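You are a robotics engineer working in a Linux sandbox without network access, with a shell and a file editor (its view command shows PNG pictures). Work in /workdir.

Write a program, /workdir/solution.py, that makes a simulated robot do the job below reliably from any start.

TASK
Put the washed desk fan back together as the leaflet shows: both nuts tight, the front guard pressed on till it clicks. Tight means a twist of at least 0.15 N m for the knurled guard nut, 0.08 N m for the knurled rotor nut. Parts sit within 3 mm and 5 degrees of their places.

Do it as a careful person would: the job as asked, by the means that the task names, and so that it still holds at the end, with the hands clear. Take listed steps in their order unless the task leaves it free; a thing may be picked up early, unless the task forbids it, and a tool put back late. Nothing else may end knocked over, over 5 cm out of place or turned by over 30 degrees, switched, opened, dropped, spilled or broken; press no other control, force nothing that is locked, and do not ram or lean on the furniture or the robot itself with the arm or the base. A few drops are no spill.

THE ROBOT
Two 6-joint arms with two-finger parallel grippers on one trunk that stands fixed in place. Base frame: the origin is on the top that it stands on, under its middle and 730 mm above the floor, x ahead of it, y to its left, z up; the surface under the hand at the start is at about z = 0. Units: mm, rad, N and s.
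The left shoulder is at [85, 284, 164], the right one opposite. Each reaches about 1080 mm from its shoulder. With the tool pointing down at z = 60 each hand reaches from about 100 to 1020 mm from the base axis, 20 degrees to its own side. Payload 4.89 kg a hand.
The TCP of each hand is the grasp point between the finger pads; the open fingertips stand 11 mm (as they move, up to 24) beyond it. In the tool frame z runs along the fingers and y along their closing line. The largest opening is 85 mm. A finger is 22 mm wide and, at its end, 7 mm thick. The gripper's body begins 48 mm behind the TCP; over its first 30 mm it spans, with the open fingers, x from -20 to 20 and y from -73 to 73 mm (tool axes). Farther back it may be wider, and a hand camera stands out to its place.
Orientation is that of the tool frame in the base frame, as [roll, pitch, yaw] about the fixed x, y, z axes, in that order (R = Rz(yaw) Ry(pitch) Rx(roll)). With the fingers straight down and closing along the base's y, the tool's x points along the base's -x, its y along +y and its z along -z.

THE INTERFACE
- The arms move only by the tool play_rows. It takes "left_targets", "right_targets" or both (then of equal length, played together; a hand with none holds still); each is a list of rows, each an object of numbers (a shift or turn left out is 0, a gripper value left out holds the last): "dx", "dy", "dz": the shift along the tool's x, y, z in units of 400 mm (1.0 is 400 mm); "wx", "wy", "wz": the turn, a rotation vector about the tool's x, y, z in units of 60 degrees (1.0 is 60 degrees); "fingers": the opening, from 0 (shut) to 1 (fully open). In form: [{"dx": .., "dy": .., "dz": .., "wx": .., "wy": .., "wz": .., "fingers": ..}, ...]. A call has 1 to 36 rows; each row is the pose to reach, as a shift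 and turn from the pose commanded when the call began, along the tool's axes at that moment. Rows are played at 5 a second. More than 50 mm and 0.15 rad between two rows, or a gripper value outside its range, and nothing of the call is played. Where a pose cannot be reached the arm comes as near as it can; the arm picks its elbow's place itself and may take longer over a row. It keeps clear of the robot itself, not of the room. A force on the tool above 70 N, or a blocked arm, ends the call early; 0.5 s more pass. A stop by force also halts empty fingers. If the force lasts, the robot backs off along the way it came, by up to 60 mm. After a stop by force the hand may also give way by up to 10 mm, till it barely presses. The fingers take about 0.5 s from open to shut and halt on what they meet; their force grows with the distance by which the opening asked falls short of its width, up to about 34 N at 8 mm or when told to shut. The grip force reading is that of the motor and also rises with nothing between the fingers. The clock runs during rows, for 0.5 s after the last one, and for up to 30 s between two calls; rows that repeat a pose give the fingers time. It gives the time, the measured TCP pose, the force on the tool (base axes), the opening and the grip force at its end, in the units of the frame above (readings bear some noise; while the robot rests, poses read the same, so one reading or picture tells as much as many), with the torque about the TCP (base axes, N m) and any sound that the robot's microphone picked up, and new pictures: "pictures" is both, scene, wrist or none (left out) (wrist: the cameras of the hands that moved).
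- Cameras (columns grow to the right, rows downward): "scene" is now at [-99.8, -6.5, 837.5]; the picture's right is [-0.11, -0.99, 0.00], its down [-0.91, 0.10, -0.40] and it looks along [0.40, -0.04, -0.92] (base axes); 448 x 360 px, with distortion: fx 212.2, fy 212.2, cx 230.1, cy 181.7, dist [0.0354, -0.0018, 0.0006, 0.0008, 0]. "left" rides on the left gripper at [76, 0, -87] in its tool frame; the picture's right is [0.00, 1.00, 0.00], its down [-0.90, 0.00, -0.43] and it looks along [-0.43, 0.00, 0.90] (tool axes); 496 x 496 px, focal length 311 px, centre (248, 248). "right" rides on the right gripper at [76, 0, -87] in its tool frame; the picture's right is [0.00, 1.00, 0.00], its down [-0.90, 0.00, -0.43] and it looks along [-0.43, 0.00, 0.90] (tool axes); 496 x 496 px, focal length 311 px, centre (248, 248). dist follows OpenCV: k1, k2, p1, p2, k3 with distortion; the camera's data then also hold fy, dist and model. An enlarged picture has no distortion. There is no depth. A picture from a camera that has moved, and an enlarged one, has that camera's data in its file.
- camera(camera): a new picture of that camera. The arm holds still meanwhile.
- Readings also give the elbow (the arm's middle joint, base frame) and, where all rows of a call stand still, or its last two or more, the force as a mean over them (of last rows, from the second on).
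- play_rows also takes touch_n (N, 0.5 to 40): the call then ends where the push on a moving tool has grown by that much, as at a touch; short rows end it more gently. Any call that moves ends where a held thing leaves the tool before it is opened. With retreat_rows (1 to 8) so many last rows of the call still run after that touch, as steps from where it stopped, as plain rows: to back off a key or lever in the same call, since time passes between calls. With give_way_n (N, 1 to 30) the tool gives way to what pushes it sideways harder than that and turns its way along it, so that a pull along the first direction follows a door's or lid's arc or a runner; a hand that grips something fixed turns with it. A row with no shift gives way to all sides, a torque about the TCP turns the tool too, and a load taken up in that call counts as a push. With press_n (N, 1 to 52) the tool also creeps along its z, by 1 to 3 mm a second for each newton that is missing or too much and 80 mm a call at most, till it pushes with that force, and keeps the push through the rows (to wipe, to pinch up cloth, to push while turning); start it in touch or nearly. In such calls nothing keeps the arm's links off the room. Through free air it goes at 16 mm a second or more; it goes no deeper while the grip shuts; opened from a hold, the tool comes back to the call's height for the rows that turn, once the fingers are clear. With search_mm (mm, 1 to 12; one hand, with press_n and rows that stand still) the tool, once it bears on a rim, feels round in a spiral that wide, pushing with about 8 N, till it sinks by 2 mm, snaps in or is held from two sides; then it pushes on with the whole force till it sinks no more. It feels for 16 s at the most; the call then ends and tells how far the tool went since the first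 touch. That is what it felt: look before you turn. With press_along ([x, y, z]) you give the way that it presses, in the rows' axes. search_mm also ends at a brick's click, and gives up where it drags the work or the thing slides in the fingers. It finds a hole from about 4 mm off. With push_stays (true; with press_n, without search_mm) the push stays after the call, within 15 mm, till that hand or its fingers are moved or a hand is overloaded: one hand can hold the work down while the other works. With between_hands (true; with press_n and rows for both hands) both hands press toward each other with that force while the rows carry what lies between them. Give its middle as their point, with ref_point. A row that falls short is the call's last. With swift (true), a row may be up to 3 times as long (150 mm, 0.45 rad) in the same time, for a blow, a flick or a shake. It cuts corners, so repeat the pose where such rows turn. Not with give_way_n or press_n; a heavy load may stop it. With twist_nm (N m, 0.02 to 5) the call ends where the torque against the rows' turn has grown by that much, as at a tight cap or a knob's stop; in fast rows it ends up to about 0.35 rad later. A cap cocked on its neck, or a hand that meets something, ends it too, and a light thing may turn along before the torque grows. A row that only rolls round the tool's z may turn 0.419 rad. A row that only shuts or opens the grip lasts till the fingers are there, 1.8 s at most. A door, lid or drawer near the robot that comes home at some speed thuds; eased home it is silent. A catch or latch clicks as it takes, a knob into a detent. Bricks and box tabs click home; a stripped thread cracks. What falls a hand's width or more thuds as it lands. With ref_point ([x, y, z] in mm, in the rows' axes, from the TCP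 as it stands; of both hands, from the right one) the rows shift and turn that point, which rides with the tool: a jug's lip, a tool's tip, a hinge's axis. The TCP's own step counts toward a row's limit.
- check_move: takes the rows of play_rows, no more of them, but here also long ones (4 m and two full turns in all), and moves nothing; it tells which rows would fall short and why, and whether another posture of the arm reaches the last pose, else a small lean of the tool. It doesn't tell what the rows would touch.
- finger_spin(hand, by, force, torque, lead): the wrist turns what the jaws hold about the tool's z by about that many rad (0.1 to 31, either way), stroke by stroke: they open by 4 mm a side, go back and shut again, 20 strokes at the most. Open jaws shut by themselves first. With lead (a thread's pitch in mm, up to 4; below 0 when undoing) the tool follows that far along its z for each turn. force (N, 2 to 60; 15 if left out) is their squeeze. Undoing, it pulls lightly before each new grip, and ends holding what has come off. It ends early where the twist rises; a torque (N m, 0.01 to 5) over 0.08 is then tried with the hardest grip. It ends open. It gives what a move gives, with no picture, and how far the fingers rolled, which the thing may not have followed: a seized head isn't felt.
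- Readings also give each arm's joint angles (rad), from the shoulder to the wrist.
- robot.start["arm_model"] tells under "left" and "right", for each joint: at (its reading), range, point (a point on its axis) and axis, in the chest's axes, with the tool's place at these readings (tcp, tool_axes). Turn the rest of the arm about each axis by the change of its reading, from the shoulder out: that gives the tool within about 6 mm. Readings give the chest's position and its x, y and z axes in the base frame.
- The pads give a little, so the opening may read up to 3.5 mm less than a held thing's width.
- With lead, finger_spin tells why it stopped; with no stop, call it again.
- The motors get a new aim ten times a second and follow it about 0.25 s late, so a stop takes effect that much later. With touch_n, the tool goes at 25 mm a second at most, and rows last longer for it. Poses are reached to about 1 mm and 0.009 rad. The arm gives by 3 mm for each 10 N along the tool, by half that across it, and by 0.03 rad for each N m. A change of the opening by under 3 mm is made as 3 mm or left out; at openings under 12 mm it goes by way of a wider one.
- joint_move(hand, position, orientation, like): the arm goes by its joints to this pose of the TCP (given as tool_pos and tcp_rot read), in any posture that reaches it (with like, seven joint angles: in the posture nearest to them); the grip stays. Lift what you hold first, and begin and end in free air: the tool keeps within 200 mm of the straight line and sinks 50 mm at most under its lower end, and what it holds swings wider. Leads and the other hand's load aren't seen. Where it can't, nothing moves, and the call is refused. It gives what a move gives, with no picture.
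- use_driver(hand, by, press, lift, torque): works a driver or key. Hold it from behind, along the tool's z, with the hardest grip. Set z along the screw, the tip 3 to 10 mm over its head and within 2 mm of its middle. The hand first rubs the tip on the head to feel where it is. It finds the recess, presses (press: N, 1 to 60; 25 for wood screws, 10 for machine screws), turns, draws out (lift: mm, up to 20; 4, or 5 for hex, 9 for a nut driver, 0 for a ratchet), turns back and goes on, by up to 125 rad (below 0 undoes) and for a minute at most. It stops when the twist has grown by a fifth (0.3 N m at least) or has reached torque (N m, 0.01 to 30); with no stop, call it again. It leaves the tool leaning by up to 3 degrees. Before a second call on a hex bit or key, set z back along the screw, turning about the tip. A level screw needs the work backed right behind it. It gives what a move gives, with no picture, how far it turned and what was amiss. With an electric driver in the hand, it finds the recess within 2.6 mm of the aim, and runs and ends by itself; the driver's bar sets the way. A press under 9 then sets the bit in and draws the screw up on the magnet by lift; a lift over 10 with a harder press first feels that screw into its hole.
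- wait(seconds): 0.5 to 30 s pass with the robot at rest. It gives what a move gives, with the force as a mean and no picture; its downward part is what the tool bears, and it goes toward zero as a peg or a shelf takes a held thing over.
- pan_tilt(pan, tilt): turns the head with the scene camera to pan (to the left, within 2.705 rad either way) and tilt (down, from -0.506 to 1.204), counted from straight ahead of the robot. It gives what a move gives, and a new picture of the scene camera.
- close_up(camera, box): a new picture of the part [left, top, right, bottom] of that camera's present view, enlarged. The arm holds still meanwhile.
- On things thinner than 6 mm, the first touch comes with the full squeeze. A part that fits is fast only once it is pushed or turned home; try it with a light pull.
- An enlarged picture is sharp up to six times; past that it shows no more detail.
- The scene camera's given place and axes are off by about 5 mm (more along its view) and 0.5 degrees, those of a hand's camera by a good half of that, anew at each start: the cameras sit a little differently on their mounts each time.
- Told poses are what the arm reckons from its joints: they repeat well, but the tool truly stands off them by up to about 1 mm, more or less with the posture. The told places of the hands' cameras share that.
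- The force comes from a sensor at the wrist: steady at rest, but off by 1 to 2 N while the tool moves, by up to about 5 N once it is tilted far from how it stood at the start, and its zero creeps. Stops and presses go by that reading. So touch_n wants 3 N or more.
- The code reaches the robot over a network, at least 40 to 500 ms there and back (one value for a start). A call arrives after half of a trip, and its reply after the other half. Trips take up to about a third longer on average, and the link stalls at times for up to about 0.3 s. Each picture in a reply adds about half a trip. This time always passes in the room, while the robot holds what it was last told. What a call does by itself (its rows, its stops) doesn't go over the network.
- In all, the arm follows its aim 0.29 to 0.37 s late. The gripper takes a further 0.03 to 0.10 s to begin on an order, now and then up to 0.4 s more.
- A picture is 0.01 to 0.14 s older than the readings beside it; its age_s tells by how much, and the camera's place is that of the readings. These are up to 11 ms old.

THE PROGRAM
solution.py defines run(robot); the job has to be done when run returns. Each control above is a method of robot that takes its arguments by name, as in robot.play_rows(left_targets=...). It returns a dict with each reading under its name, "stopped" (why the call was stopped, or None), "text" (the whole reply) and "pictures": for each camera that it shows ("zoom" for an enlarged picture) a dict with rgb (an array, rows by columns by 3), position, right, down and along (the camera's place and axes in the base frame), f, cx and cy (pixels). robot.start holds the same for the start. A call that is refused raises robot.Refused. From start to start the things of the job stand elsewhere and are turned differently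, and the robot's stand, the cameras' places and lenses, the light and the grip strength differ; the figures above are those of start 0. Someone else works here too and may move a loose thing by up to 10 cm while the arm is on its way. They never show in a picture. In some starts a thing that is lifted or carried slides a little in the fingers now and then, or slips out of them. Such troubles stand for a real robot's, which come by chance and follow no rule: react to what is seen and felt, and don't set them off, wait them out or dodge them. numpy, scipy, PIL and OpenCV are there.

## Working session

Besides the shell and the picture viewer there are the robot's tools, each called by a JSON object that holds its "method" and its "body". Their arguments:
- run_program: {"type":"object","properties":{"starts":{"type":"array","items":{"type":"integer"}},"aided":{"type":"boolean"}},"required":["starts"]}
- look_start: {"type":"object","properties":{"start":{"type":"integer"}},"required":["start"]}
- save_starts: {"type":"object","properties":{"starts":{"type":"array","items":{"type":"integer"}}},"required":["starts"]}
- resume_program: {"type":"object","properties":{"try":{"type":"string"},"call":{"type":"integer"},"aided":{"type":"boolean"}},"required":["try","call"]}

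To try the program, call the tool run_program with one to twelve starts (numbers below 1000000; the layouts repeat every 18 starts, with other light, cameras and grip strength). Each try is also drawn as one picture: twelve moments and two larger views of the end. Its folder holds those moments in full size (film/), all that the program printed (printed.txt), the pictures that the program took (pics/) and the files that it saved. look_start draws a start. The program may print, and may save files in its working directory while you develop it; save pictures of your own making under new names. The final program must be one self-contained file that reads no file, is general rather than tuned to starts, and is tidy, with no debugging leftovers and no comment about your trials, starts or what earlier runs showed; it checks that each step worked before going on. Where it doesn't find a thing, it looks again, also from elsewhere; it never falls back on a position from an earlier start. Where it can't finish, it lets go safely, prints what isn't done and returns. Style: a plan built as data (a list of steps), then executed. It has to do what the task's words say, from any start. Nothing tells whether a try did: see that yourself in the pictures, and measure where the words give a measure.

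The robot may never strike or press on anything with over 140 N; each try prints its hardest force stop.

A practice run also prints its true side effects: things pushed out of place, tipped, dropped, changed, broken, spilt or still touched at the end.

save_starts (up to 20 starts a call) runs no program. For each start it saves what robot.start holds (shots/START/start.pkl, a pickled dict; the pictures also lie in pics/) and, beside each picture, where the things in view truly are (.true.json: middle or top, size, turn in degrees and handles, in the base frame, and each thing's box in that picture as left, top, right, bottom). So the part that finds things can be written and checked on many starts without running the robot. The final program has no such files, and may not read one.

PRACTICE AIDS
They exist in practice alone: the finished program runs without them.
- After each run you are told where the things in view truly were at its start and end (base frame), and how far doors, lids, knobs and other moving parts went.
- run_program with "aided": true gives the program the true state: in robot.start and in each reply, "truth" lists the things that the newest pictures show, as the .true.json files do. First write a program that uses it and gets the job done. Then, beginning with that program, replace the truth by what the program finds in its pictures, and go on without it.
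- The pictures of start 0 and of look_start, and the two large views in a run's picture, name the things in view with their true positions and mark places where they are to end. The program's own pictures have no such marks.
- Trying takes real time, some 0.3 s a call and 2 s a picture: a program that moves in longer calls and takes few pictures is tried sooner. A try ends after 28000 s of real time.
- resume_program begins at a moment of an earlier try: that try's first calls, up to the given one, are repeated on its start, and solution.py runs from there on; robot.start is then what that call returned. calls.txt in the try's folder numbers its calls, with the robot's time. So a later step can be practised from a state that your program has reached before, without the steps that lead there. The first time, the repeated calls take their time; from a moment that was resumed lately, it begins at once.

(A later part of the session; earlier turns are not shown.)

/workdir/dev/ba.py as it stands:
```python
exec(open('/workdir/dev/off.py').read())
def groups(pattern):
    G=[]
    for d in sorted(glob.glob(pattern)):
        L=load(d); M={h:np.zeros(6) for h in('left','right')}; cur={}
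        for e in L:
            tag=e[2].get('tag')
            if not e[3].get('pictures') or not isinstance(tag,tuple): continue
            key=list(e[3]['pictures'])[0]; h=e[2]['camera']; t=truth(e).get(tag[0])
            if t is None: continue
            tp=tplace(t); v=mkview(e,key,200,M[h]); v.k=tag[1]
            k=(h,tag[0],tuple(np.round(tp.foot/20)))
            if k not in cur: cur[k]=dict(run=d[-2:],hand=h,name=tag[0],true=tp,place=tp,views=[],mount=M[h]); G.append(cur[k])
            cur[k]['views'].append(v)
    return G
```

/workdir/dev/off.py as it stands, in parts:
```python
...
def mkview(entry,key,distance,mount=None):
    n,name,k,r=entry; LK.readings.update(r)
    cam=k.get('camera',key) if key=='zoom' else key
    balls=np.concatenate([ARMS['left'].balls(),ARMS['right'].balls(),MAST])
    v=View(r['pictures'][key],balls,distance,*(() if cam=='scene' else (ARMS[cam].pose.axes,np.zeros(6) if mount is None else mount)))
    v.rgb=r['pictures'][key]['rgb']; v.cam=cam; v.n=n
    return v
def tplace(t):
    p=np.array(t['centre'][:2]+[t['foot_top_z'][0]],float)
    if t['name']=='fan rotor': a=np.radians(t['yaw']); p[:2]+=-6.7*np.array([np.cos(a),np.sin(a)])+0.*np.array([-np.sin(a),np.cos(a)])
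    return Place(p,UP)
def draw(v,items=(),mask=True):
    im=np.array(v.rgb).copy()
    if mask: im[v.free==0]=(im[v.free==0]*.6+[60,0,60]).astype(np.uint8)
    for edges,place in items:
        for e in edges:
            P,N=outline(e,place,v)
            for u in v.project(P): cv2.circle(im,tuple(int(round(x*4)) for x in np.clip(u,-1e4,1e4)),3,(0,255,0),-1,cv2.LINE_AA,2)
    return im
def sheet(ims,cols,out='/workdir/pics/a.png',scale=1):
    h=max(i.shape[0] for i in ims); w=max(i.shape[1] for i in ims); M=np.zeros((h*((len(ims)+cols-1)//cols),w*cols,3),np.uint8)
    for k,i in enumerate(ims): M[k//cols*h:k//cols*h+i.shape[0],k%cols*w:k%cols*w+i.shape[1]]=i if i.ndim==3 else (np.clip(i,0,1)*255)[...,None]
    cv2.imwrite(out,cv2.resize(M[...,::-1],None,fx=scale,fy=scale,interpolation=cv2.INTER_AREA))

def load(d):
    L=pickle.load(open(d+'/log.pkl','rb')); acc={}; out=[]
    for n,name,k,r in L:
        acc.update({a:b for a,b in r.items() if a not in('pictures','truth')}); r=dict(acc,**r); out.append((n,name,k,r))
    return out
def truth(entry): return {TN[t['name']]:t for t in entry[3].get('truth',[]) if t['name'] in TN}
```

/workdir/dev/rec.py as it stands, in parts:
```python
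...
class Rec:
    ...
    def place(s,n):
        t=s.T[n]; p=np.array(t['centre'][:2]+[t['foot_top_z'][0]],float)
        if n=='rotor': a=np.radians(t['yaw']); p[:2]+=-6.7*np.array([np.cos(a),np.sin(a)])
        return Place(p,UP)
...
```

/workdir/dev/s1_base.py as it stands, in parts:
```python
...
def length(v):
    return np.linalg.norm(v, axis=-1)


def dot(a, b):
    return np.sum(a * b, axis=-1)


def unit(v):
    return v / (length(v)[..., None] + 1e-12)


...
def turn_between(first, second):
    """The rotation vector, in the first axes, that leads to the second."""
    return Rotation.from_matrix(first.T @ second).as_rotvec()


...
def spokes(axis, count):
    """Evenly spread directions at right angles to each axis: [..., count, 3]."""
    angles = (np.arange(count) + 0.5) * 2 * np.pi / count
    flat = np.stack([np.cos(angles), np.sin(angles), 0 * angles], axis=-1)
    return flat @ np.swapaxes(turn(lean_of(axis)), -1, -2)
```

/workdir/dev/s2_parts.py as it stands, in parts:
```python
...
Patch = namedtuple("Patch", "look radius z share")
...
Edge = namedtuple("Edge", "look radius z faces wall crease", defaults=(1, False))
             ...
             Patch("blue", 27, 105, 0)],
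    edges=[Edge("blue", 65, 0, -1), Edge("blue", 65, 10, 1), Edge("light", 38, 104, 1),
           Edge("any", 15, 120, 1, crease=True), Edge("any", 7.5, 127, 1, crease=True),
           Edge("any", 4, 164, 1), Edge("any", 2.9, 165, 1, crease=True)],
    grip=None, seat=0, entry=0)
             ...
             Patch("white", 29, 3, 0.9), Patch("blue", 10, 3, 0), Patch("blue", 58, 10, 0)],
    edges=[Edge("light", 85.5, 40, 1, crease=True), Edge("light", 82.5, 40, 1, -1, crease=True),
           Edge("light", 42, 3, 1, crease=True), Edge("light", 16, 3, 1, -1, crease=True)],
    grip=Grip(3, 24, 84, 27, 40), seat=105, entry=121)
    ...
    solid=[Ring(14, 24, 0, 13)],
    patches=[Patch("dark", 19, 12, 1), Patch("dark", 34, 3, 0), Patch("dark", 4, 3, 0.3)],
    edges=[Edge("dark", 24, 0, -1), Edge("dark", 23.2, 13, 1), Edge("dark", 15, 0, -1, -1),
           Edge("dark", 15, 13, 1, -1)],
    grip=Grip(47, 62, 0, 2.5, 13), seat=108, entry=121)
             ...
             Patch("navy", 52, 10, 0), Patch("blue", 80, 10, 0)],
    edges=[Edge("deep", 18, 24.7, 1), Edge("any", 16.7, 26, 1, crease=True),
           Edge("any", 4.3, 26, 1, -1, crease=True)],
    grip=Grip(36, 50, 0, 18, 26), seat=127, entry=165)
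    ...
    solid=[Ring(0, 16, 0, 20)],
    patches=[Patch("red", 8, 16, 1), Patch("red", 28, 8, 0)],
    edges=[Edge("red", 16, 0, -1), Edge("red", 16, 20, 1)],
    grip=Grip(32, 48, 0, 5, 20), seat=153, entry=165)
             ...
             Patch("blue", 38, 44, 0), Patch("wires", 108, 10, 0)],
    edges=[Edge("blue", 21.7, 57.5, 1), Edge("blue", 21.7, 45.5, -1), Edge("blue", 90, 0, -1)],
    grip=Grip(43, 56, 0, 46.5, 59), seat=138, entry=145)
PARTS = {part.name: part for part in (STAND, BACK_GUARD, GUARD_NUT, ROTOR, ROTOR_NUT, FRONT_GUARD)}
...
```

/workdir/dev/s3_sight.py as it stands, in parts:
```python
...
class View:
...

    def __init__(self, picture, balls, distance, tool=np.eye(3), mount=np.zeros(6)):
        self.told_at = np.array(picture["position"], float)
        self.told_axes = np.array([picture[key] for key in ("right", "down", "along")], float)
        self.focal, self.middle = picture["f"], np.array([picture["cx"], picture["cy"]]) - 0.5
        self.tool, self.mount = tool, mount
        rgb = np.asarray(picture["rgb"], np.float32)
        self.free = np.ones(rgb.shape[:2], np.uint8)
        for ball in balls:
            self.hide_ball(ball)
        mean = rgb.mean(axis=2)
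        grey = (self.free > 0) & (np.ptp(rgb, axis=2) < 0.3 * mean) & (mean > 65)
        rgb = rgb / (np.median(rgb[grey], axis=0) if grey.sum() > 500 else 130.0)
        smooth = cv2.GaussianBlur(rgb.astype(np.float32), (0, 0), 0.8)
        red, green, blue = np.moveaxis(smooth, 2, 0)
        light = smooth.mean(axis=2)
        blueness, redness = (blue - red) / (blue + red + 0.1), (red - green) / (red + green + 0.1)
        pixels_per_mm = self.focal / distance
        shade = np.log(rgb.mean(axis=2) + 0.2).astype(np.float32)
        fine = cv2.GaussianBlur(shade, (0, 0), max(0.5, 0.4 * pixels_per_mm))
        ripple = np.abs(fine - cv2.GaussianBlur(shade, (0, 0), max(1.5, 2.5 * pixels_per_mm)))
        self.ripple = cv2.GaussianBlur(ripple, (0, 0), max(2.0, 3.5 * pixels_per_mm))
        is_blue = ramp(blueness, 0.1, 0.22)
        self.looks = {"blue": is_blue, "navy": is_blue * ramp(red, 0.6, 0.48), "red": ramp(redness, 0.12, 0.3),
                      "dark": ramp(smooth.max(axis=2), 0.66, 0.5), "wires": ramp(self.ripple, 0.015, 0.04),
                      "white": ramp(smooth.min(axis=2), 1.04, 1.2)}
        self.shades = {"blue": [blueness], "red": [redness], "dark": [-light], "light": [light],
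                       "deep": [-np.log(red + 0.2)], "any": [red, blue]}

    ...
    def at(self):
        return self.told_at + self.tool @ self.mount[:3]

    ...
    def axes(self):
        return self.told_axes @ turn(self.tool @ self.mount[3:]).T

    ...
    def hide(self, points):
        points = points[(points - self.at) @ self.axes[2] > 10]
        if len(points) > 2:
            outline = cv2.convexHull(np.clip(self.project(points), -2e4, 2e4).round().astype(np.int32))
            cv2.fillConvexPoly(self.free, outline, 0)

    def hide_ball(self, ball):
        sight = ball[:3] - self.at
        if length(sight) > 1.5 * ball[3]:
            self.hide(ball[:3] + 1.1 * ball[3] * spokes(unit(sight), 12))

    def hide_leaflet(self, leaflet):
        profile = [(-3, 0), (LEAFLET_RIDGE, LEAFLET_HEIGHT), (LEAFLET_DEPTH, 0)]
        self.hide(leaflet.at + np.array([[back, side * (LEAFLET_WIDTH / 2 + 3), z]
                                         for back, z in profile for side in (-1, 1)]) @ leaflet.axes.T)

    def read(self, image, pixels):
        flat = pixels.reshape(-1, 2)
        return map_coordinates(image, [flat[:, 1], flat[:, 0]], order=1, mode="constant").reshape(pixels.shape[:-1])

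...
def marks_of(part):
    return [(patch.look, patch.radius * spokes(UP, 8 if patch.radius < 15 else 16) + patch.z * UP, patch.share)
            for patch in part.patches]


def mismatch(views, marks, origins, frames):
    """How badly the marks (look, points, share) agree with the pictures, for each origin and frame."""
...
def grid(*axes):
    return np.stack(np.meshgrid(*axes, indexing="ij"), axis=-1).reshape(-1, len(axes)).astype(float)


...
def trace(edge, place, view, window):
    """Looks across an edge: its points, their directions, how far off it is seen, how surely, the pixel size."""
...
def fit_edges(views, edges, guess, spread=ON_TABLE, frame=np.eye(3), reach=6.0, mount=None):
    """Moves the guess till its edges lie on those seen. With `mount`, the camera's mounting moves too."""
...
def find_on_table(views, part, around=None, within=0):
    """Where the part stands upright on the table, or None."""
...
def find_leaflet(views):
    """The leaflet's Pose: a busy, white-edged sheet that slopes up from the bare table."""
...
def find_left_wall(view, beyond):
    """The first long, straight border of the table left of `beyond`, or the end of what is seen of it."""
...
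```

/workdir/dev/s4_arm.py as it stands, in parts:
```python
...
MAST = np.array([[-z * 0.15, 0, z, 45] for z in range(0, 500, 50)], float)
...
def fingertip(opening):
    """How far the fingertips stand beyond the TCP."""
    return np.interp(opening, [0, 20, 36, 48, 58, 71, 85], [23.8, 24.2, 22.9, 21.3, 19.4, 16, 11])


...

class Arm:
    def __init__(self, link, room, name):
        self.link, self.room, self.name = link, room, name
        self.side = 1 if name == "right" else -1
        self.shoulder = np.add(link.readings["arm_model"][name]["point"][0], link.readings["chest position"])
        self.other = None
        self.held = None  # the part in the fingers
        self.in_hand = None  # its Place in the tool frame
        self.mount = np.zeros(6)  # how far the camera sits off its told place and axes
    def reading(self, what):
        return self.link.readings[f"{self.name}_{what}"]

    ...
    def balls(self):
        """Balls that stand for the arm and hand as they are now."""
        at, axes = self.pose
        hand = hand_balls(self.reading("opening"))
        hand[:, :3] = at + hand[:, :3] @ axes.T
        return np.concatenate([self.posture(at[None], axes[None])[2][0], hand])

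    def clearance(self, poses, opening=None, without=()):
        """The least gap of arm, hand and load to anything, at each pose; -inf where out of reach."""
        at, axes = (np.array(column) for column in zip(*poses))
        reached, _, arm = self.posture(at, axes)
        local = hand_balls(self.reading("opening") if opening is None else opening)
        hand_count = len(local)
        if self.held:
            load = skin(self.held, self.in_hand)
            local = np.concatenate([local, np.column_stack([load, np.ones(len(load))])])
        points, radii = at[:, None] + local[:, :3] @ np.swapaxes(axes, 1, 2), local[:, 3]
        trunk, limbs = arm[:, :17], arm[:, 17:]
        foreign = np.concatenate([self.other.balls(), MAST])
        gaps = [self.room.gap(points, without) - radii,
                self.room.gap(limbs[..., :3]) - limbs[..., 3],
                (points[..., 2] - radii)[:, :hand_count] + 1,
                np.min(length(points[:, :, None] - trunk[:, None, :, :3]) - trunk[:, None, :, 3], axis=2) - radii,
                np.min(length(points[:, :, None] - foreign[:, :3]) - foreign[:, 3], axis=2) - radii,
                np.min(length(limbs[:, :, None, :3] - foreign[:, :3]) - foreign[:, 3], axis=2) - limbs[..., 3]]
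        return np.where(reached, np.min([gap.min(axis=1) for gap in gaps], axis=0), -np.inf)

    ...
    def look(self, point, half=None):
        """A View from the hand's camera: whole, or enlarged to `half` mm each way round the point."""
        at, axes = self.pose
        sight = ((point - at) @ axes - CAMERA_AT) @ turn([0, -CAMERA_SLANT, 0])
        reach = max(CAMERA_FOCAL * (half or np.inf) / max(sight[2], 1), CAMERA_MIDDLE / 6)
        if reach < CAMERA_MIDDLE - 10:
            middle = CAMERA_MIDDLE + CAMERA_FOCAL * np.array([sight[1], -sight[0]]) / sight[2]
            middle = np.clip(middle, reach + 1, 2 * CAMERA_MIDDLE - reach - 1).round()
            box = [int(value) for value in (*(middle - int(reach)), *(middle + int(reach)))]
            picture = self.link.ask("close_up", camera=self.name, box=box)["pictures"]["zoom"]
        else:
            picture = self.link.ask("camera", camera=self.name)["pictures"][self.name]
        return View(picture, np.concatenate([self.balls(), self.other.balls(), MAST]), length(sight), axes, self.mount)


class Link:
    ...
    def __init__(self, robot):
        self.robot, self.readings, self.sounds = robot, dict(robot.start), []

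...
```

View /workdir/pics/a.png

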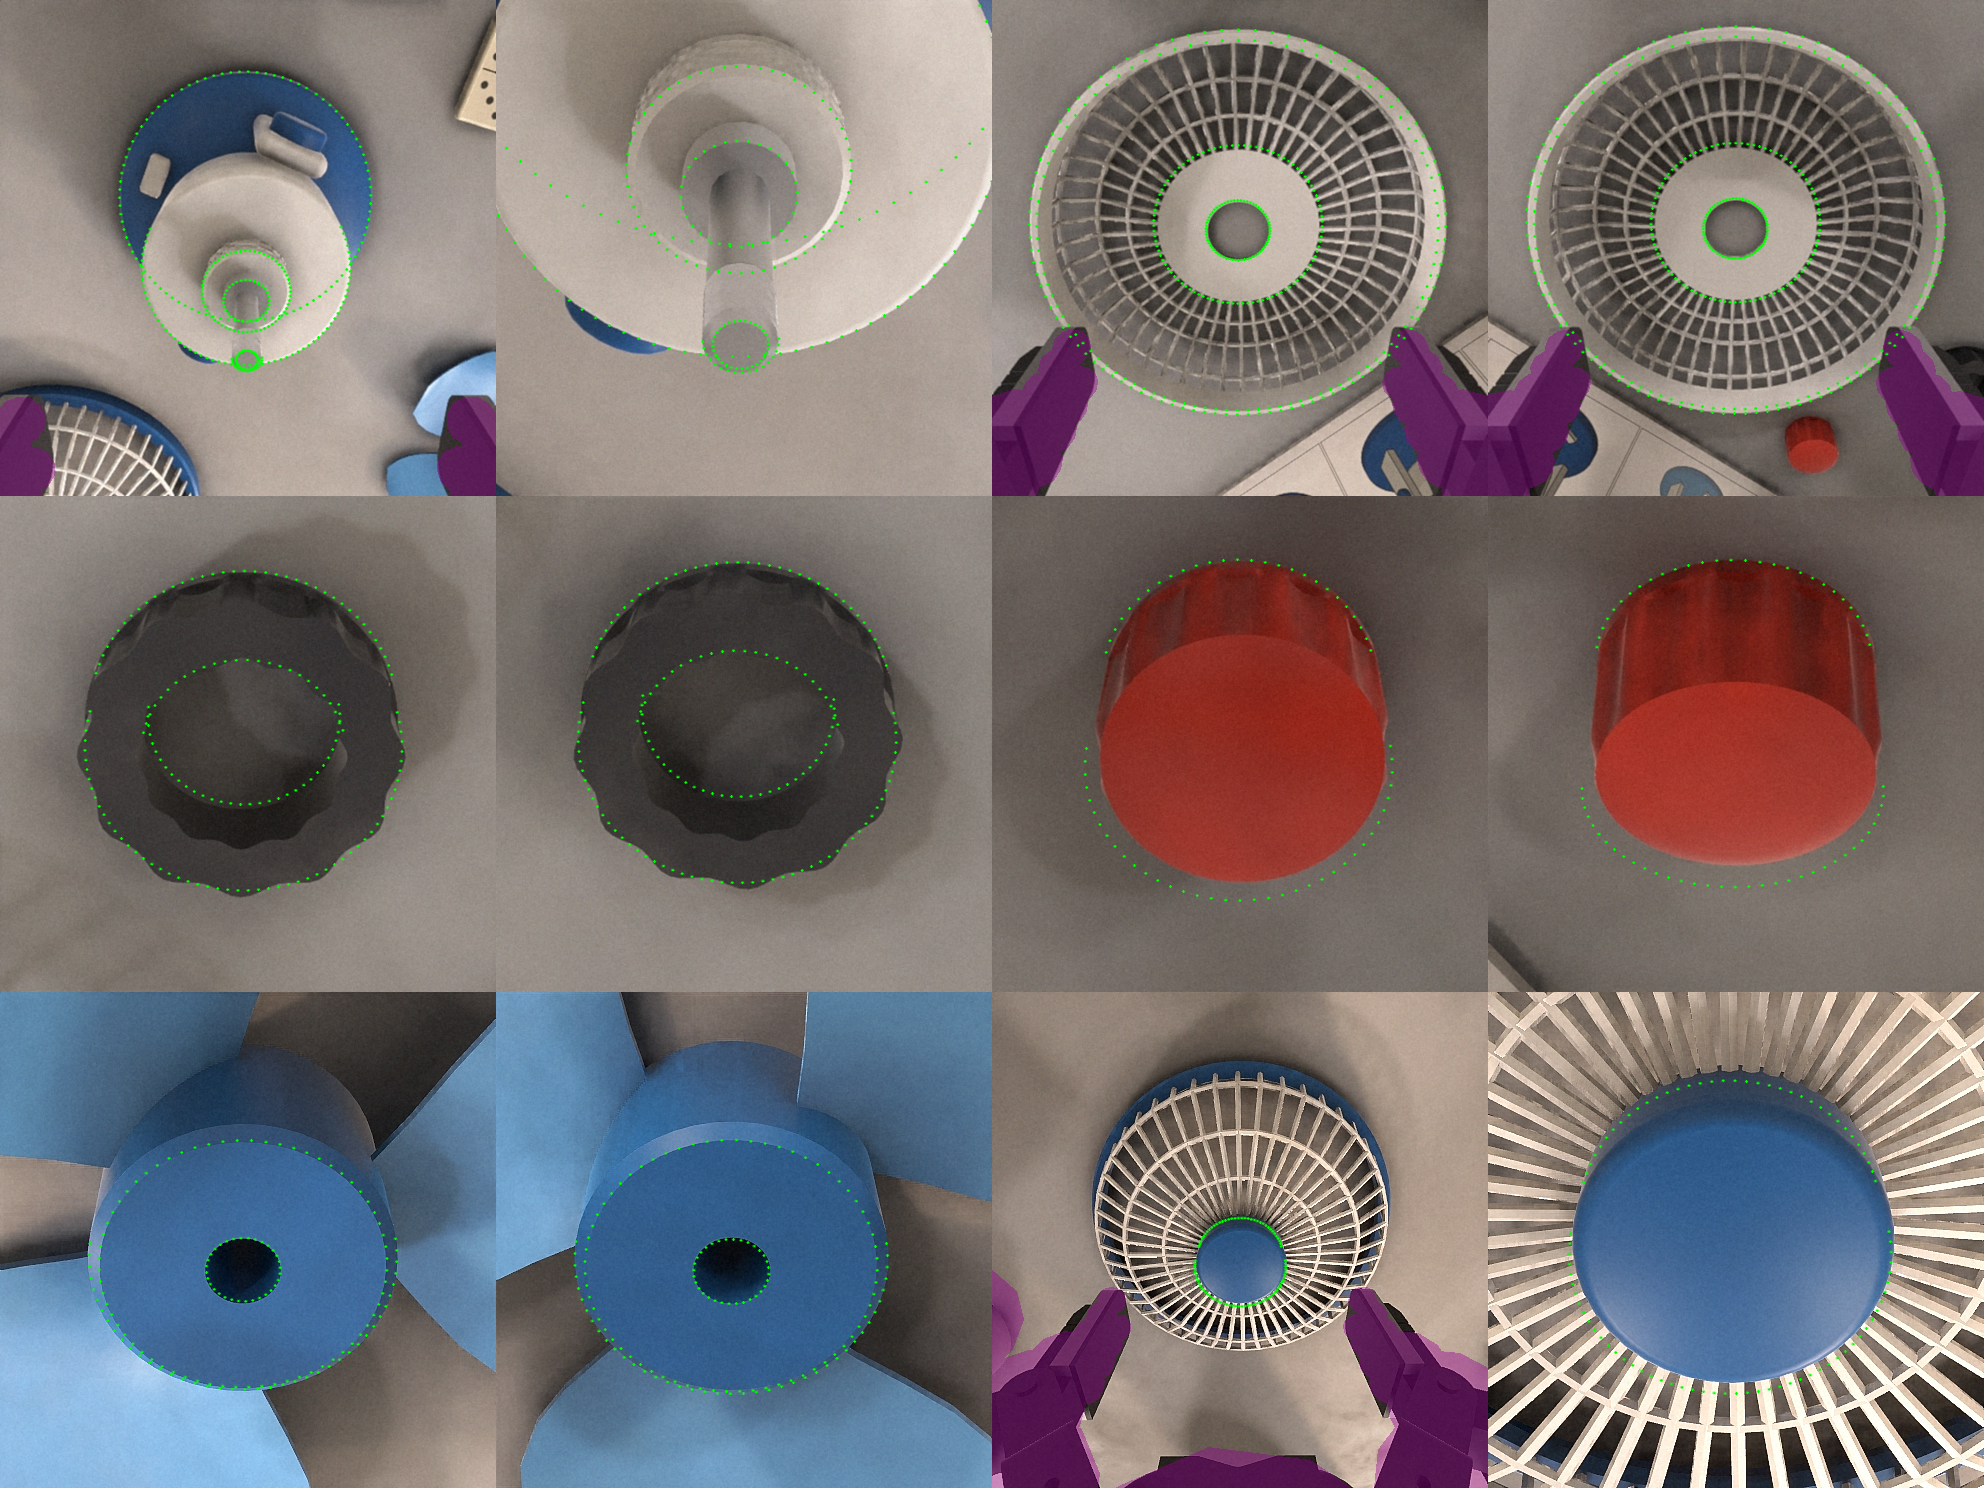

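```bash
cd /workdir; cat >> dev/ba.py <<'E'
def adjust(G,E,fixed,iters=8,cal=('stand',)):
    for it in range(iters):
        w=2.5 if it<2 else 1.5 if it<4 else 1.0
        for g in G:
            f=fit_edges(g['views'],E[g['name']],g['place'],reach=6 if it==0 else 1.5,mount=g['mount'] if g['name'] in cal else None); g['place']=f.place; g['support']=f.support
        for n in E:
            for i,e in enumerate(E[n]):
                A=np.diag([.5,1e6 if (n,i) in fixed else .5]); b=np.zeros(2); R=[]; W=[]
                for g in G:
                    if g['name']!=n or len(g['views'])<2: continue
                    for v in g['views']:
                        P,N,o,s,px=trace(e,g['place'],v,w)
                        rad=unit((P-g['place'].foot)*[1,1,0]); J=np.stack([dot(N,rad),N[:,2]],1); ww=s/(1+(o/max(.25*w,px))**2)/(.6+2*px)**2
                        A+=J.T@(J*ww[:,None]); b+=J.T@(o*ww); R+=list(o); W+=list(s)
                d=np.linalg.solve(A,b)*1.3; E[n][i]=e._replace(radius=e.radius+d[0],z=e.z+d[1])
                if it==iters-1: R=np.array(R); W=np.array(W); print(n,e.look,e.faces,e.wall,e.crease,f'r {E[n][i].radius:.2f} z {E[n][i].z:.2f} d',d,f'n {len(R)} sure {W.mean():.2f} agree {np.mean(W*(abs(R)<.4)):.2f}')
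E
cat > /tmp/t.py <<'E'
exec(open('/workdir/dev/ba.py').read())
G=groups('runs/022_*')
E={n:list(p.edges) for n,p in PARTS.items()}
E['stand']+= [Edge('any',7.5,121,-1),Edge('any',37,105,1,crease=True),Edge('any',4,153,-1)]
E['rotor']+=[Edge('deep',18,0,-1),Edge('any',18,24.5,1,crease=True)]
E['rotor nut']=[Edge('red',15.8,0,-1),Edge('red',14.8,19.6,1),Edge('any',14.8,19.6,1,crease=True)]
E['front guard']=[Edge('blue',21.2,56,1),Edge('blue',21.7,44,-1),Edge('blue',90,10,1),Edge('blue',90,0,-1)]
E['back guard']+=[Edge('light',16,0,-1,-1)]
adjust(G,E,{('stand',6)},10)
ims=[]
for g in G:
    e=E[g['name']]; S=[fit_edges([v],e,g['place'],reach=2.5) for v in g['views']]
    if g['name']=='stand': print(g['run'],g['hand'],g['mount'][:3],np.degrees(g['mount'][3:]))
    print('  ',g['name'],(g['place'].foot-g['true'].foot)[:2],round(g['support'],2),'single',np.array([length(s.place.foot-g['place'].foot) for s in S]))
    if g['run']=='31' and g['name'] in('front guard','rotor nut','back guard'): ims+=[draw(v,[(e,g['place'])]) for v in g['views'][:2]]
sheet(ims,3)
E
python3 /tmp/t.py
```

```text
stand blue -1 1 False r 64.07 z 2.60 d [-0.01  0.04] n 1008 sure 0.96 agree 0.74
stand blue 1 1 False r 64.41 z 12.34 d [-0.01  0.05] n 4707 sure 0.39 agree 0.36
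stand light 1 1 False r 37.77 z 104.26 d [0.01 0.  ] n 4765 sure 0.91 agree 0.88
stand any 1 1 True r 15.01 z 118.76 d [ 0. -0.] n 5640 sure 0.80 agree 0.64
stand any 1 1 True r 7.48 z 127.30 d [ 0.   -0.01] n 3008 sure 0.70 agree 0.64
stand any 1 1 False r 3.46 z 164.50 d [-0.03  0.03] n 1566 sure 0.91 agree 0.77
stand any 1 1 True r 3.05 z 165.00 d [0. 0.] n 3008 sure 0.87 agree 0.75
stand any -1 1 False r 7.45 z 120.09 d [ 0.   -0.01] n 1411 sure 0.75 agree 0.64
stand any 1 1 True r 37.76 z 104.29 d [ 0.01 -0.  ] n 6382 sure 0.88 agree 0.75
stand any -1 1 False r 4.05 z 153.79 d [ 0.   -0.01] n 1430 sure 0.92 agree 0.80
back guard light 1 1 True r 85.24 z 39.59 d [0.01 0.01] n 1973 sure 0.97 agree 0.90
back guard light 1 -1 True r 81.77 z 40.38 d [0.02 0.  ] n 1989 sure 0.86 agree 0.71
back guard light 1 1 True r 40.05 z 3.44 d [0.01 0.  ] n 2085 sure 0.98 agree 0.96
back guard light 1 -1 True r 15.36 z 3.30 d [0. 0.] n 1342 sure 1.00 agree 0.98
back guard light -1 -1 False r 15.31 z 3.43 d [0. 0.] n 750 sure 0.99 agree 0.98
guard nut dark -1 1 False r 23.61 z -0.64 d [ 0.01 -0.01] n 303 sure 0.95 agree 0.88
guard nut dark 1 1 False r 23.32 z 12.89 d [ 0.01 -0.01] n 443 sure 0.96 agree 0.44
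guard nut dark -1 -1 False r 16.05 z -0.57 d [ 0. -0.] n 291 sure 0.41 agree 0.36
guard nut dark 1 -1 False r 15.25 z 14.43 d [ 0.01 -0.01] n 209 sure 0.31 agree 0.18
rotor deep 1 1 False r 17.94 z 24.18 d [ 0.01 -0.02] n 768 sure 0.97 agree 0.74
rotor any 1 1 True r 16.61 z 25.98 d [ 0.   -0.01] n 1254 sure 0.88 agree 0.76
rotor any 1 -1 True r 4.33 z 25.82 d [ 0.   -0.01] n 608 sure 0.99 agree 0.95
rotor deep -1 1 False r 17.53 z -0.88 d [ 0.01 -0.01] n 574 sure 0.69 agree 0.49
rotor any 1 1 True r 18.04 z 24.26 d [ 0.01 -0.01] n 1368 sure 0.91 agree 0.80
rotor nut red -1 1 False r 15.79 z -0.46 d [ 0.   -0.02] n 527 sure 0.93 agree 0.90
rotor nut red 1 1 False r 15.08 z 17.32 d [ 0.   -0.01] n 639 sure 0.94 agree 0.93
rotor nut any 1 1 True r 15.05 z 17.36 d [ 0.01 -0.01] n 1140 sure 0.96 agree 0.95
front guard blue 1 1 False r 21.43 z 55.59 d [ 0.01 -0.01] n 2365 sure 0.95 agree 0.89
front guard blue -1 1 False r 22.03 z 44.75 d [ 0.01 -0.01] n 1766 sure 0.88 agree 0.74
front guard blue 1 1 False r 89.59 z 9.38 d [ 0.05 -0.2 ] n 2371 sure 0.59 agree 0.37
front guard blue -1 1 False r 88.64 z 2.30 d [0.04 0.42] n 170 sure 0.96 agree 0.44
23 left [-2.02 -0.53  0.49] [-0.16 -0.16 -0.21]
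   stand [-1.13 -0.51] 0.73 single [0.26 0.4  0.13 0.03 0.25 0.19 0.05 0.12 0.03 0.06]
   back guard [-0.5  -0.77] 0.92 single [0.04 0.41 0.42 0.3  0.07 0.34]
   guard nut [-0.14 -1.4 ] 0.56 single [0.1  0.28 0.43]
   rotor nut [-0.54 -0.39] 0.93 single [0.44 0.19 0.25 0.27]
23 right [0.07 0.03 3.07] [-0.44 -0.42  0.06]
   stand [ 1.36 -0.93] 0.74 single [0.31 0.45 0.07 0.13 0.04 0.05 0.51 0.43 0.31 0.08 0.15 0.28]
   rotor [ 1.56 -0.49] 0.83 single [0.69 0.22 0.07 0.32 0.52 0.15]
   front guard [ 1.39 -0.88] 0.73 single [0.68 0.65 0.16 0.18 0.19 0.22 0.34 0.4  0.32 0.29 0.38 0.46]
30 left [1.03 0.08 3.3 ] [ 0.14 -0.33 -0.15]
   stand [-0.13  0.1 ] 0.74 single [0.13 0.17 0.13 0.17 0.15 0.12 0.07 0.06 0.19 0.06 0.14 0.15]
   back guard [ 0.24 -0.05] 0.94 single [0.]
   back guard [-0.09 -0.52] 0.95 single [0.03 0.04 0.24 0.17 0.27]
   guard nut [-0.93  0.41] 0.53 single [0.01]
   rotor nut [-0.65  0.09] 0.95 single [0.17 0.07 0.05 0.07 0.2 ]
30 right [ 1.05 -1.94 -2.31] [-0.16 -0.03  0.03]
   stand [0.74 0.44] 0.71 single [0.39 0.45 0.18 0.09 0.26 0.25 0.27 0.25 0.09 0.1  0.22 0.19]
   rotor [ 0.45 -0.68] 0.85 single [0.13 0.18 0.05]
   front guard [0.52 0.41] 0.7 single [0.31 0.18 0.16 0.12 0.21 0.13 0.17 0.21 0.14 0.12 0.04 0.1 ]
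31 left [-0.35  2.14 -2.01] [-0.18 -0.29  0.06]
   stand [-0.11  0.53] 0.75 single [0.05 0.1  0.22 0.13 0.1  0.05 0.16 0.19 0.15 0.21 0.13 0.05]
   back guard [-0.02  0.12] 0.94 single [0.22 0.24 0.27 0.09 0.16]
   guard nut [0.1  0.61] 0.58 single [0.22 0.13 0.21]
   rotor nut [-0.65  0.51] 0.95 single [0.11 0.23 0.23 0.28]
31 right [ 2.26 -3.8  -0.82] [-0.06 -0.43  0.19]
   stand [-0.52 -0.84] 0.76 single [0.27 0.23 0.05 0.15 0.12 0.05 0.16 0.07 0.06 0.11 0.25 0.14]
   rotor [ 0.37 -0.43] 0.8 single [0.12 0.18 0.24 0.46]
   front guard [-0.59 -0.48] 0.71 single [0.38 0.19 0.23 0.17 0.14 0.14 0.13 0.13 0.3  0.41 0.22 0.28]
35 left [-2.56 -0.93  3.28] [-0.35 -0.39  0.28]
   stand [-0.65 -0.39] 0.72 single [0.04 0.14 0.11 0.09 0.17 0.13 0.36 0.33 0.1  0.04 0.2  0.23]
   back guard [-0.36 -0.49] 0.92 single [0.08 0.16 0.22 0.19 0.2  0.03]
   guard nut [0.06 0.37] 0.58 single [0.28 0.2 ]
   rotor nut [-0.17 -0.37] 0.94 single [0.26 0.18 0.28 0.29 0.09 0.15]
35 right [-1.24  0.24  4.1 ] [-0.34 -0.21  0.47]
   stand [-0.37 -0.05] 0.75 single [0.17 0.21 0.03 0.18 0.19 0.17 0.1  0.12 0.06 0.11 0.31 0.36]
   rotor [-0.38  0.67] 0.83 single [0.11 0.07 0.01 0.27 0.1  0.29]
   front guard [0.27 0.69] 0.72 single [0.34 0.33 0.12 0.17 0.28 0.18 0.15 0.23 0.07 0.13 0.05 0.2 ]
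```

View /workdir/pics/a.png

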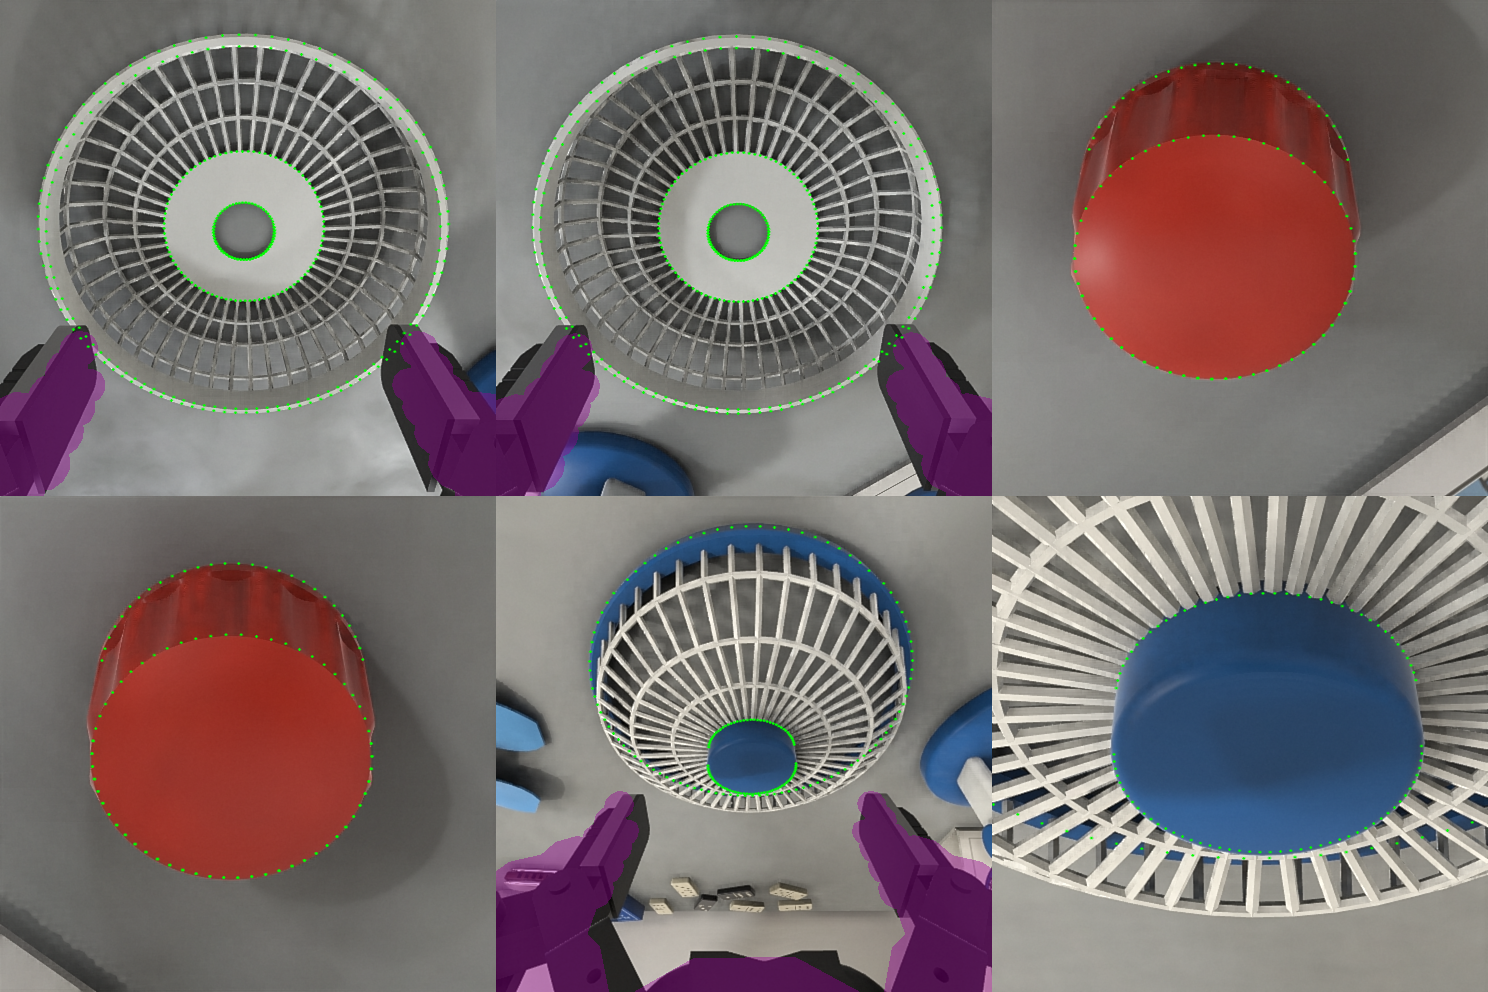

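```bash
cd /workdir; python3 - <<'E'
import re
s=open('dev/s2_parts.py').read()
def rep(a,b):
    global s
    assert a in s,a
    s=s.replace(a,b)
rep('''    edges=[Edge("blue", 65, 0, -1), Edge("blue", 65, 10, 1), Edge("light", 38, 104, 1),
           Edge("any", 15, 120, 1, crease=True), Edge("any", 7.5, 127, 1, crease=True),
           Edge("any", 4, 164, 1), Edge("any", 2.9, 165, 1, crease=True)],''','''    edges=[Edge("blue", 64.1, 2.6, -1), Edge("blue", 64.4, 12.3, 1), Edge("light", 37.8, 104.3, 1),
           Edge("any", 15, 118.8, 1, crease=True), Edge("any", 7.5, 120.1, -1),
           Edge("any", 7.5, 127.3, 1, crease=True), Edge("any", 4.05, 153.8, -1),
           Edge("any", 3.05, 165, 1, crease=True)],''')
rep('''    edges=[Edge("light", 85.5, 40, 1, crease=True), Edge("light", 82.5, 40, 1, -1, crease=True),
           Edge("light", 42, 3, 1, crease=True), Edge("light", 16, 3, 1, -1, crease=True)],''','''    edges=[Edge("light", 85.25, 39.6, 1, crease=True), Edge("light", 81.8, 40.4, 1, -1, crease=True),
           Edge("light", 40.05, 3.4, 1, crease=True), Edge("light", 15.35, 3.3, 1, -1, crease=True)],''')
rep('''Patch("dark", 34, 3, 0), Patch("dark", 4, 3, 0.3)],
    edges=[Edge("dark", 24, 0, -1), Edge("dark", 23.2, 13, 1), Edge("dark", 15, 0, -1, -1),
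           Edge("dark", 15, 13, 1, -1)],''','''Patch("dark", 35, 5, 0), Patch("blue", 19, 12, 0)],
    edges=[Edge("dark", 23.6, -0.6, -1), Edge("dark", 23.3, 12.9, 1), Edge("dark", 16, -0.6, -1, -1)],''')
rep('''    edges=[Edge("deep", 18, 24.7, 1), Edge("any", 16.7, 26, 1, crease=True),
           Edge("any", 4.3, 26, 1, -1, crease=True)],''','''    edges=[Edge("deep", 17.95, 24.2, 1), Edge("any", 18.05, 24.25, 1, crease=True),
           Edge("any", 16.6, 26, 1, crease=True), Edge("any", 4.33, 25.8, 1, -1, crease=True),
           Edge("deep", 17.5, -0.9, -1)],''')
rep('''[Edge("red", 16, 0, -1), Edge("red", 16, 20, 1)]''','''[Edge("red", 15.8, -0.45, -1), Edge("red", 15.1, 17.3, 1), Edge("any", 15.05, 17.35, 1, crease=True)]''')
rep('Patch("red", 8, 16, 1)','Patch("red", 8, 14, 1)')
rep('''[Edge("blue", 21.7, 57.5, 1), Edge("blue", 21.7, 45.5, -1), Edge("blue", 90, 0, -1)]''','''[Edge("blue", 21.45, 55.6, 1), Edge("blue", 22.05, 44.75, -1), Edge("blue", 89.7, 9, 1),
           Edge("blue", 89.2, 1, -1)]''')
open('dev/s2_parts.py','w').write(s)

s=open('dev/s3_sight.py').read()
rep('def __init__(self, picture, balls, distance,','def __init__(self, picture, hidden, distance,')
rep('''        for ball in balls:
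            self.hide_ball(ball)
''','''        for points in hidden:
            self.hide(points)
''')
rep('''    def hide_ball(self, ball):
        sight = ball[:3] - self.at
        if length(sight) > 1.5 * ball[3]:
            self.hide(ball[:3] + 1.1 * ball[3] * spokes(unit(sight), 12))

''','')
rep('''        points = points[(points - self.at) @ self.axes[2] > 10]
        if len(points) > 2:''','''        """Masks out the hull of the points."""
        points = points[(points - self.at) @ self.axes[2] > 25]
        if len(points) > 2:''')
open('dev/s3_sight.py','w').write(s)

s=open('dev/s4_arm.py').read()
rep('''    def clearance(self''','''    def hulls(self):
        """Clouds of points whose hulls cover the arm and hand in a picture."""
        (at, axes), opening = self.pose, self.reading("opening")
        half, tip = opening / 2, fingertip(opening)
        fingers = [at + grid([-12, 12], side * np.array([half - 0.7, half + 10]), [tip + 0.7, tip - 42]) @ axes.T
                   for side in (-1, 1)]
        return fingers + hulls_of(self.balls())

    def clearance(self''')
rep('''class Arm:''','''def hulls_of(balls):
    round_about = unit(grid([-1, 0, 1], [-1, 0, 1], [-1, 0, 1]))
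    return [ball[:3] + 1.1 * ball[3] * round_about for ball in balls]


class Arm:''')
rep('np.concatenate([self.balls(), self.other.balls(), MAST]), length','self.hulls() + self.other.hulls() + hulls_of(MAST), length')
open('dev/s4_arm.py','w').write(s)
s=open('dev/off.py').read()
rep("np.concatenate([ARMS['left'].balls(),ARMS['right'].balls(),MAST])","ARMS['left'].hulls()+ARMS['right'].hulls()+hulls_of(MAST)")
open('dev/off.py','w').write(s)
E
cat > dev/tsurvey.py <<'E'
exec(open('/workdir/dev/off.py').read())
for d in sorted(sum((glob.glob(p) for p in sys.argv[2:]),[])):
    L=load(d); L=[x for x in L if x[1]=='camera' and x[2].get('tag','survey')=='survey'][:2]; T={}
    for x in L: T.update(truth(x))
    V=[mkview(x,k,500) for x in L for k in x[3]['pictures']]
    t0=time.time(); lf=find_leaflet(V); t=T['leaflet']; a=np.radians(t['yaw']+90)
    f=np.array(t['centre'][:2])-96.5*np.array([np.cos(a),np.sin(a)])
    s=f"{d[-2:]} leaf {None if lf is None else (lf.at[:2]-f).round(0)} {None if lf is None else round(np.degrees(turn_between(np.eye(3),lf.axes)[2]-a),1)} wall {find_left_wall(V[0],500)}"
    if lf is not None:
        for v in V: v.hide_leaflet(lf)
    F=[]
    for n,p in PARTS.items():
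        if n not in T: s+=' | -'; continue
        fit=find_on_table(V,p); tp=tplace(T[n]); e=mismatch(V,marks_of(p),(fit.place if fit else tp).foot[None],np.eye(3))[0]
        s+=f" | {n[:7]} "+(f"MISS {e:.2f} {fit_edges(V,p.edges,tp).support:.2f}" if fit is None else f"{length(fit.place.foot-tp.foot):.1f} {e:.2f} {fit.support:.2f}")
        if fit: F.append((p.edges,fit.place))
    print(s,f'{time.time()-t0:.1f}s')
    if d.endswith(sys.argv[1]): sheet([draw(v,F) for v in V]+[v.looks['wires'] for v in V],4)
E
python3 dev/tsurvey.py 022_start35 'runs/01[56]*' 'runs/022*'
```

```text
18 leaf [ 1. -6.] 1.8 wall 626.0 | stand 4.6 0.07 0.70 | back gu 3.0 0.01 0.93 | guard n 2.1 0.01 0.79 | rotor 3.5 0.05 0.84 | rotor n 2.4 0.00 0.98 | front g 5.0 0.02 0.69 2.8s
19 leaf [ 4. -0.] 0.1 wall 670.0 | stand 2.1 0.02 0.71 | back gu 2.2 0.05 0.94 | guard n 2.1 0.00 0.82 | rotor 2.7 0.08 0.82 | rotor n 1.7 0.00 0.97 | front g 1.7 0.03 0.60 2.6s
20 leaf [ 2. -2.] -0.3 wall 626.0 | stand 0.7 0.07 0.77 | back gu 1.0 0.02 0.93 | guard n 1.5 0.00 0.79 | rotor 0.8 0.03 0.83 | rotor n 1.3 0.00 0.97 | front g 0.7 0.03 0.72 2.5s
21 leaf [7. 2.] -0.7 wall 574.0 | stand 2.4 0.25 0.54 | back gu 2.2 0.01 0.97 | guard n 4.2 0.02 0.78 | rotor 2.4 0.05 0.79 | rotor n 2.7 0.00 0.97 | front g 2.1 0.00 0.73 2.5s
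22 leaf [ 6. -1.] -2.5 wall 520.0 | stand 2.3 0.03 0.59 | back gu 3.9 0.06 0.73 | guard n 5.4 0.00 0.68 | rotor 1.6 0.02 0.80 | rotor n 3.9 0.00 0.96 | front g 1.6 0.00 0.82 2.6s
23 leaf [-54. -93.] -18.4 wall 670.0 | stand MISS 0.44 0.71 | back gu 3.2 0.04 0.90 | guard n 3.6 0.00 0.74 | rotor 4.0 0.08 0.39 | rotor n 2.8 0.00 0.97 | front g 4.8 0.00 0.85 2.5s
24 leaf [ 2. -2.] -1.3 wall 522.0 | stand 3.3 0.07 0.62 | back gu 2.8 0.09 0.96 | guard n 3.4 0.00 0.65 | rotor 5.1 0.07 0.85 | rotor n 3.6 0.00 0.97 | front g 3.0 0.00 0.63 2.6s
25 leaf [-1.  0.] -0.4 wall 670.0 | stand 3.6 0.05 0.65 | back gu 2.7 0.04 0.94 | guard n 2.7 0.00 0.81 | rotor 3.7 0.05 0.79 | rotor n 1.7 0.00 0.97 | front g 6.0 0.01 0.63 2.6s
26 leaf [ 30. -69.] -17.5 wall 672.0 | stand 0.1 0.02 0.66 | back gu 1.0 0.04 0.88 | guard n 1.4 0.00 0.76 | rotor 3.9 0.08 0.52 | rotor n 1.1 0.00 0.97 | front g 6.2 0.00 0.59 2.7s
27 leaf [   8. -105.] -2.4 wall 580.0 | stand 1.2 0.12 0.89 | back gu 1.2 0.05 0.98 | guard n 1.1 0.00 0.71 | rotor 1.4 0.02 0.79 | rotor n 2.1 0.00 0.96 | front g 1.5 0.00 0.87 2.7s
28 leaf [ 2. -4.] -0.6 wall 574.0 | stand MISS 0.25 0.87 | back gu 3.7 0.04 0.97 | guard n 3.5 0.09 0.74 | rotor 11.8 0.06 0.44 | rotor n 2.9 0.00 0.97 | front g 1.0 0.00 0.77 2.8s
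29 leaf [ 5. -7.] 1.7 wall 624.0 | stand 5.0 0.02 0.62 | back gu 5.2 0.05 0.94 | guard n 4.6 0.09 0.76 | rotor 4.1 0.05 0.78 | rotor n 3.7 0.00 0.97 | front g 4.8 0.00 0.72 2.6s
30 leaf [2. 0.] -0.7 wall 630.0 | stand 1.1 0.05 0.73 | back gu 0.2 0.03 0.98 | guard n 0.7 0.01 0.64 | rotor 9.6 0.04 0.44 | rotor n 1.0 0.00 0.97 | front g 1.0 0.03 0.74 2.6s
31 leaf [  42. -194.] 17.9 wall 622.0 | stand 1.2 0.06 0.68 | back gu 3.7 0.03 0.96 | guard n 4.1 0.00 0.75 | rotor 4.0 0.04 0.78 | rotor n 5.0 0.00 0.97 | front g 4.2 0.01 0.74 2.6s
32 leaf [ -4. -56.] -11.3 wall 670.0 | stand 4.5 0.16 0.61 | back gu 2.9 0.05 0.88 | guard n 2.7 0.01 0.79 | rotor 9.8 0.04 0.38 | rotor n 3.4 0.00 0.97 | front g 7.5 0.01 0.72 2.5s
33 leaf [  13. -120.] 12.8 wall 578.0 | stand 0.7 0.24 0.64 | back gu 3.2 0.08 0.88 | guard n 3.1 0.00 0.75 | rotor 12.8 0.03 0.52 | rotor n 3.3 0.00 0.96 | front g 2.3 0.03 0.85 2.4s
34 leaf [-1. -5.] 0.1 wall 574.0 | stand 1.4 0.25 0.65 | back gu 3.0 0.04 0.92 | guard n 1.9 0.00 0.69 | rotor 1.2 0.03 0.79 | rotor n 2.8 0.00 0.97 | front g 1.7 0.00 0.75 2.4s
35 leaf [   9. -108.] 1.2 wall 576.0 | stand 3.0 0.11 0.86 | back gu 3.7 0.04 0.86 | guard n 4.5 0.00 0.64 | rotor 6.9 0.03 0.42 | rotor n 4.1 0.00 0.96 | front g 0.7 0.00 0.77 2.5s
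23 leaf [-1. -3.] 0.2 wall 672.0 | stand 6.1 0.14 0.76 | back gu 3.8 0.02 0.84 | guard n 4.7 0.00 0.71 | rotor 4.9 0.06 0.73 | rotor n 3.7 0.00 0.97 | front g 5.8 0.00 0.82 2.5s
30 leaf [3. 0.] -0.1 wall 630.0 | stand 0.4 0.03 0.64 | back gu 1.1 0.02 0.99 | guard n 1.8 0.07 0.67 | rotor 7.4 0.04 0.42 | rotor n 1.4 0.00 0.97 | front g 1.6 0.02 0.77 2.7s
31 leaf [-1.  1.] 0.2 wall 622.0 | stand 1.6 0.02 0.59 | back gu 4.3 0.03 0.95 | guard n 4.9 0.02 0.67 | rotor 3.6 0.04 0.81 | rotor n 5.6 0.00 0.97 | front g 4.0 0.02 0.72 2.7sTraceback (most recent call last):
  File "/workdir/dev/tsurvey.py", line 6, in <module>
    t0=time.time(); lf=find_leaflet(V); t=T['leaflet']; a=np.radians(t['yaw']+90)
                                          ~^^^^^^^^^^^
KeyError: 'leaflet'
```

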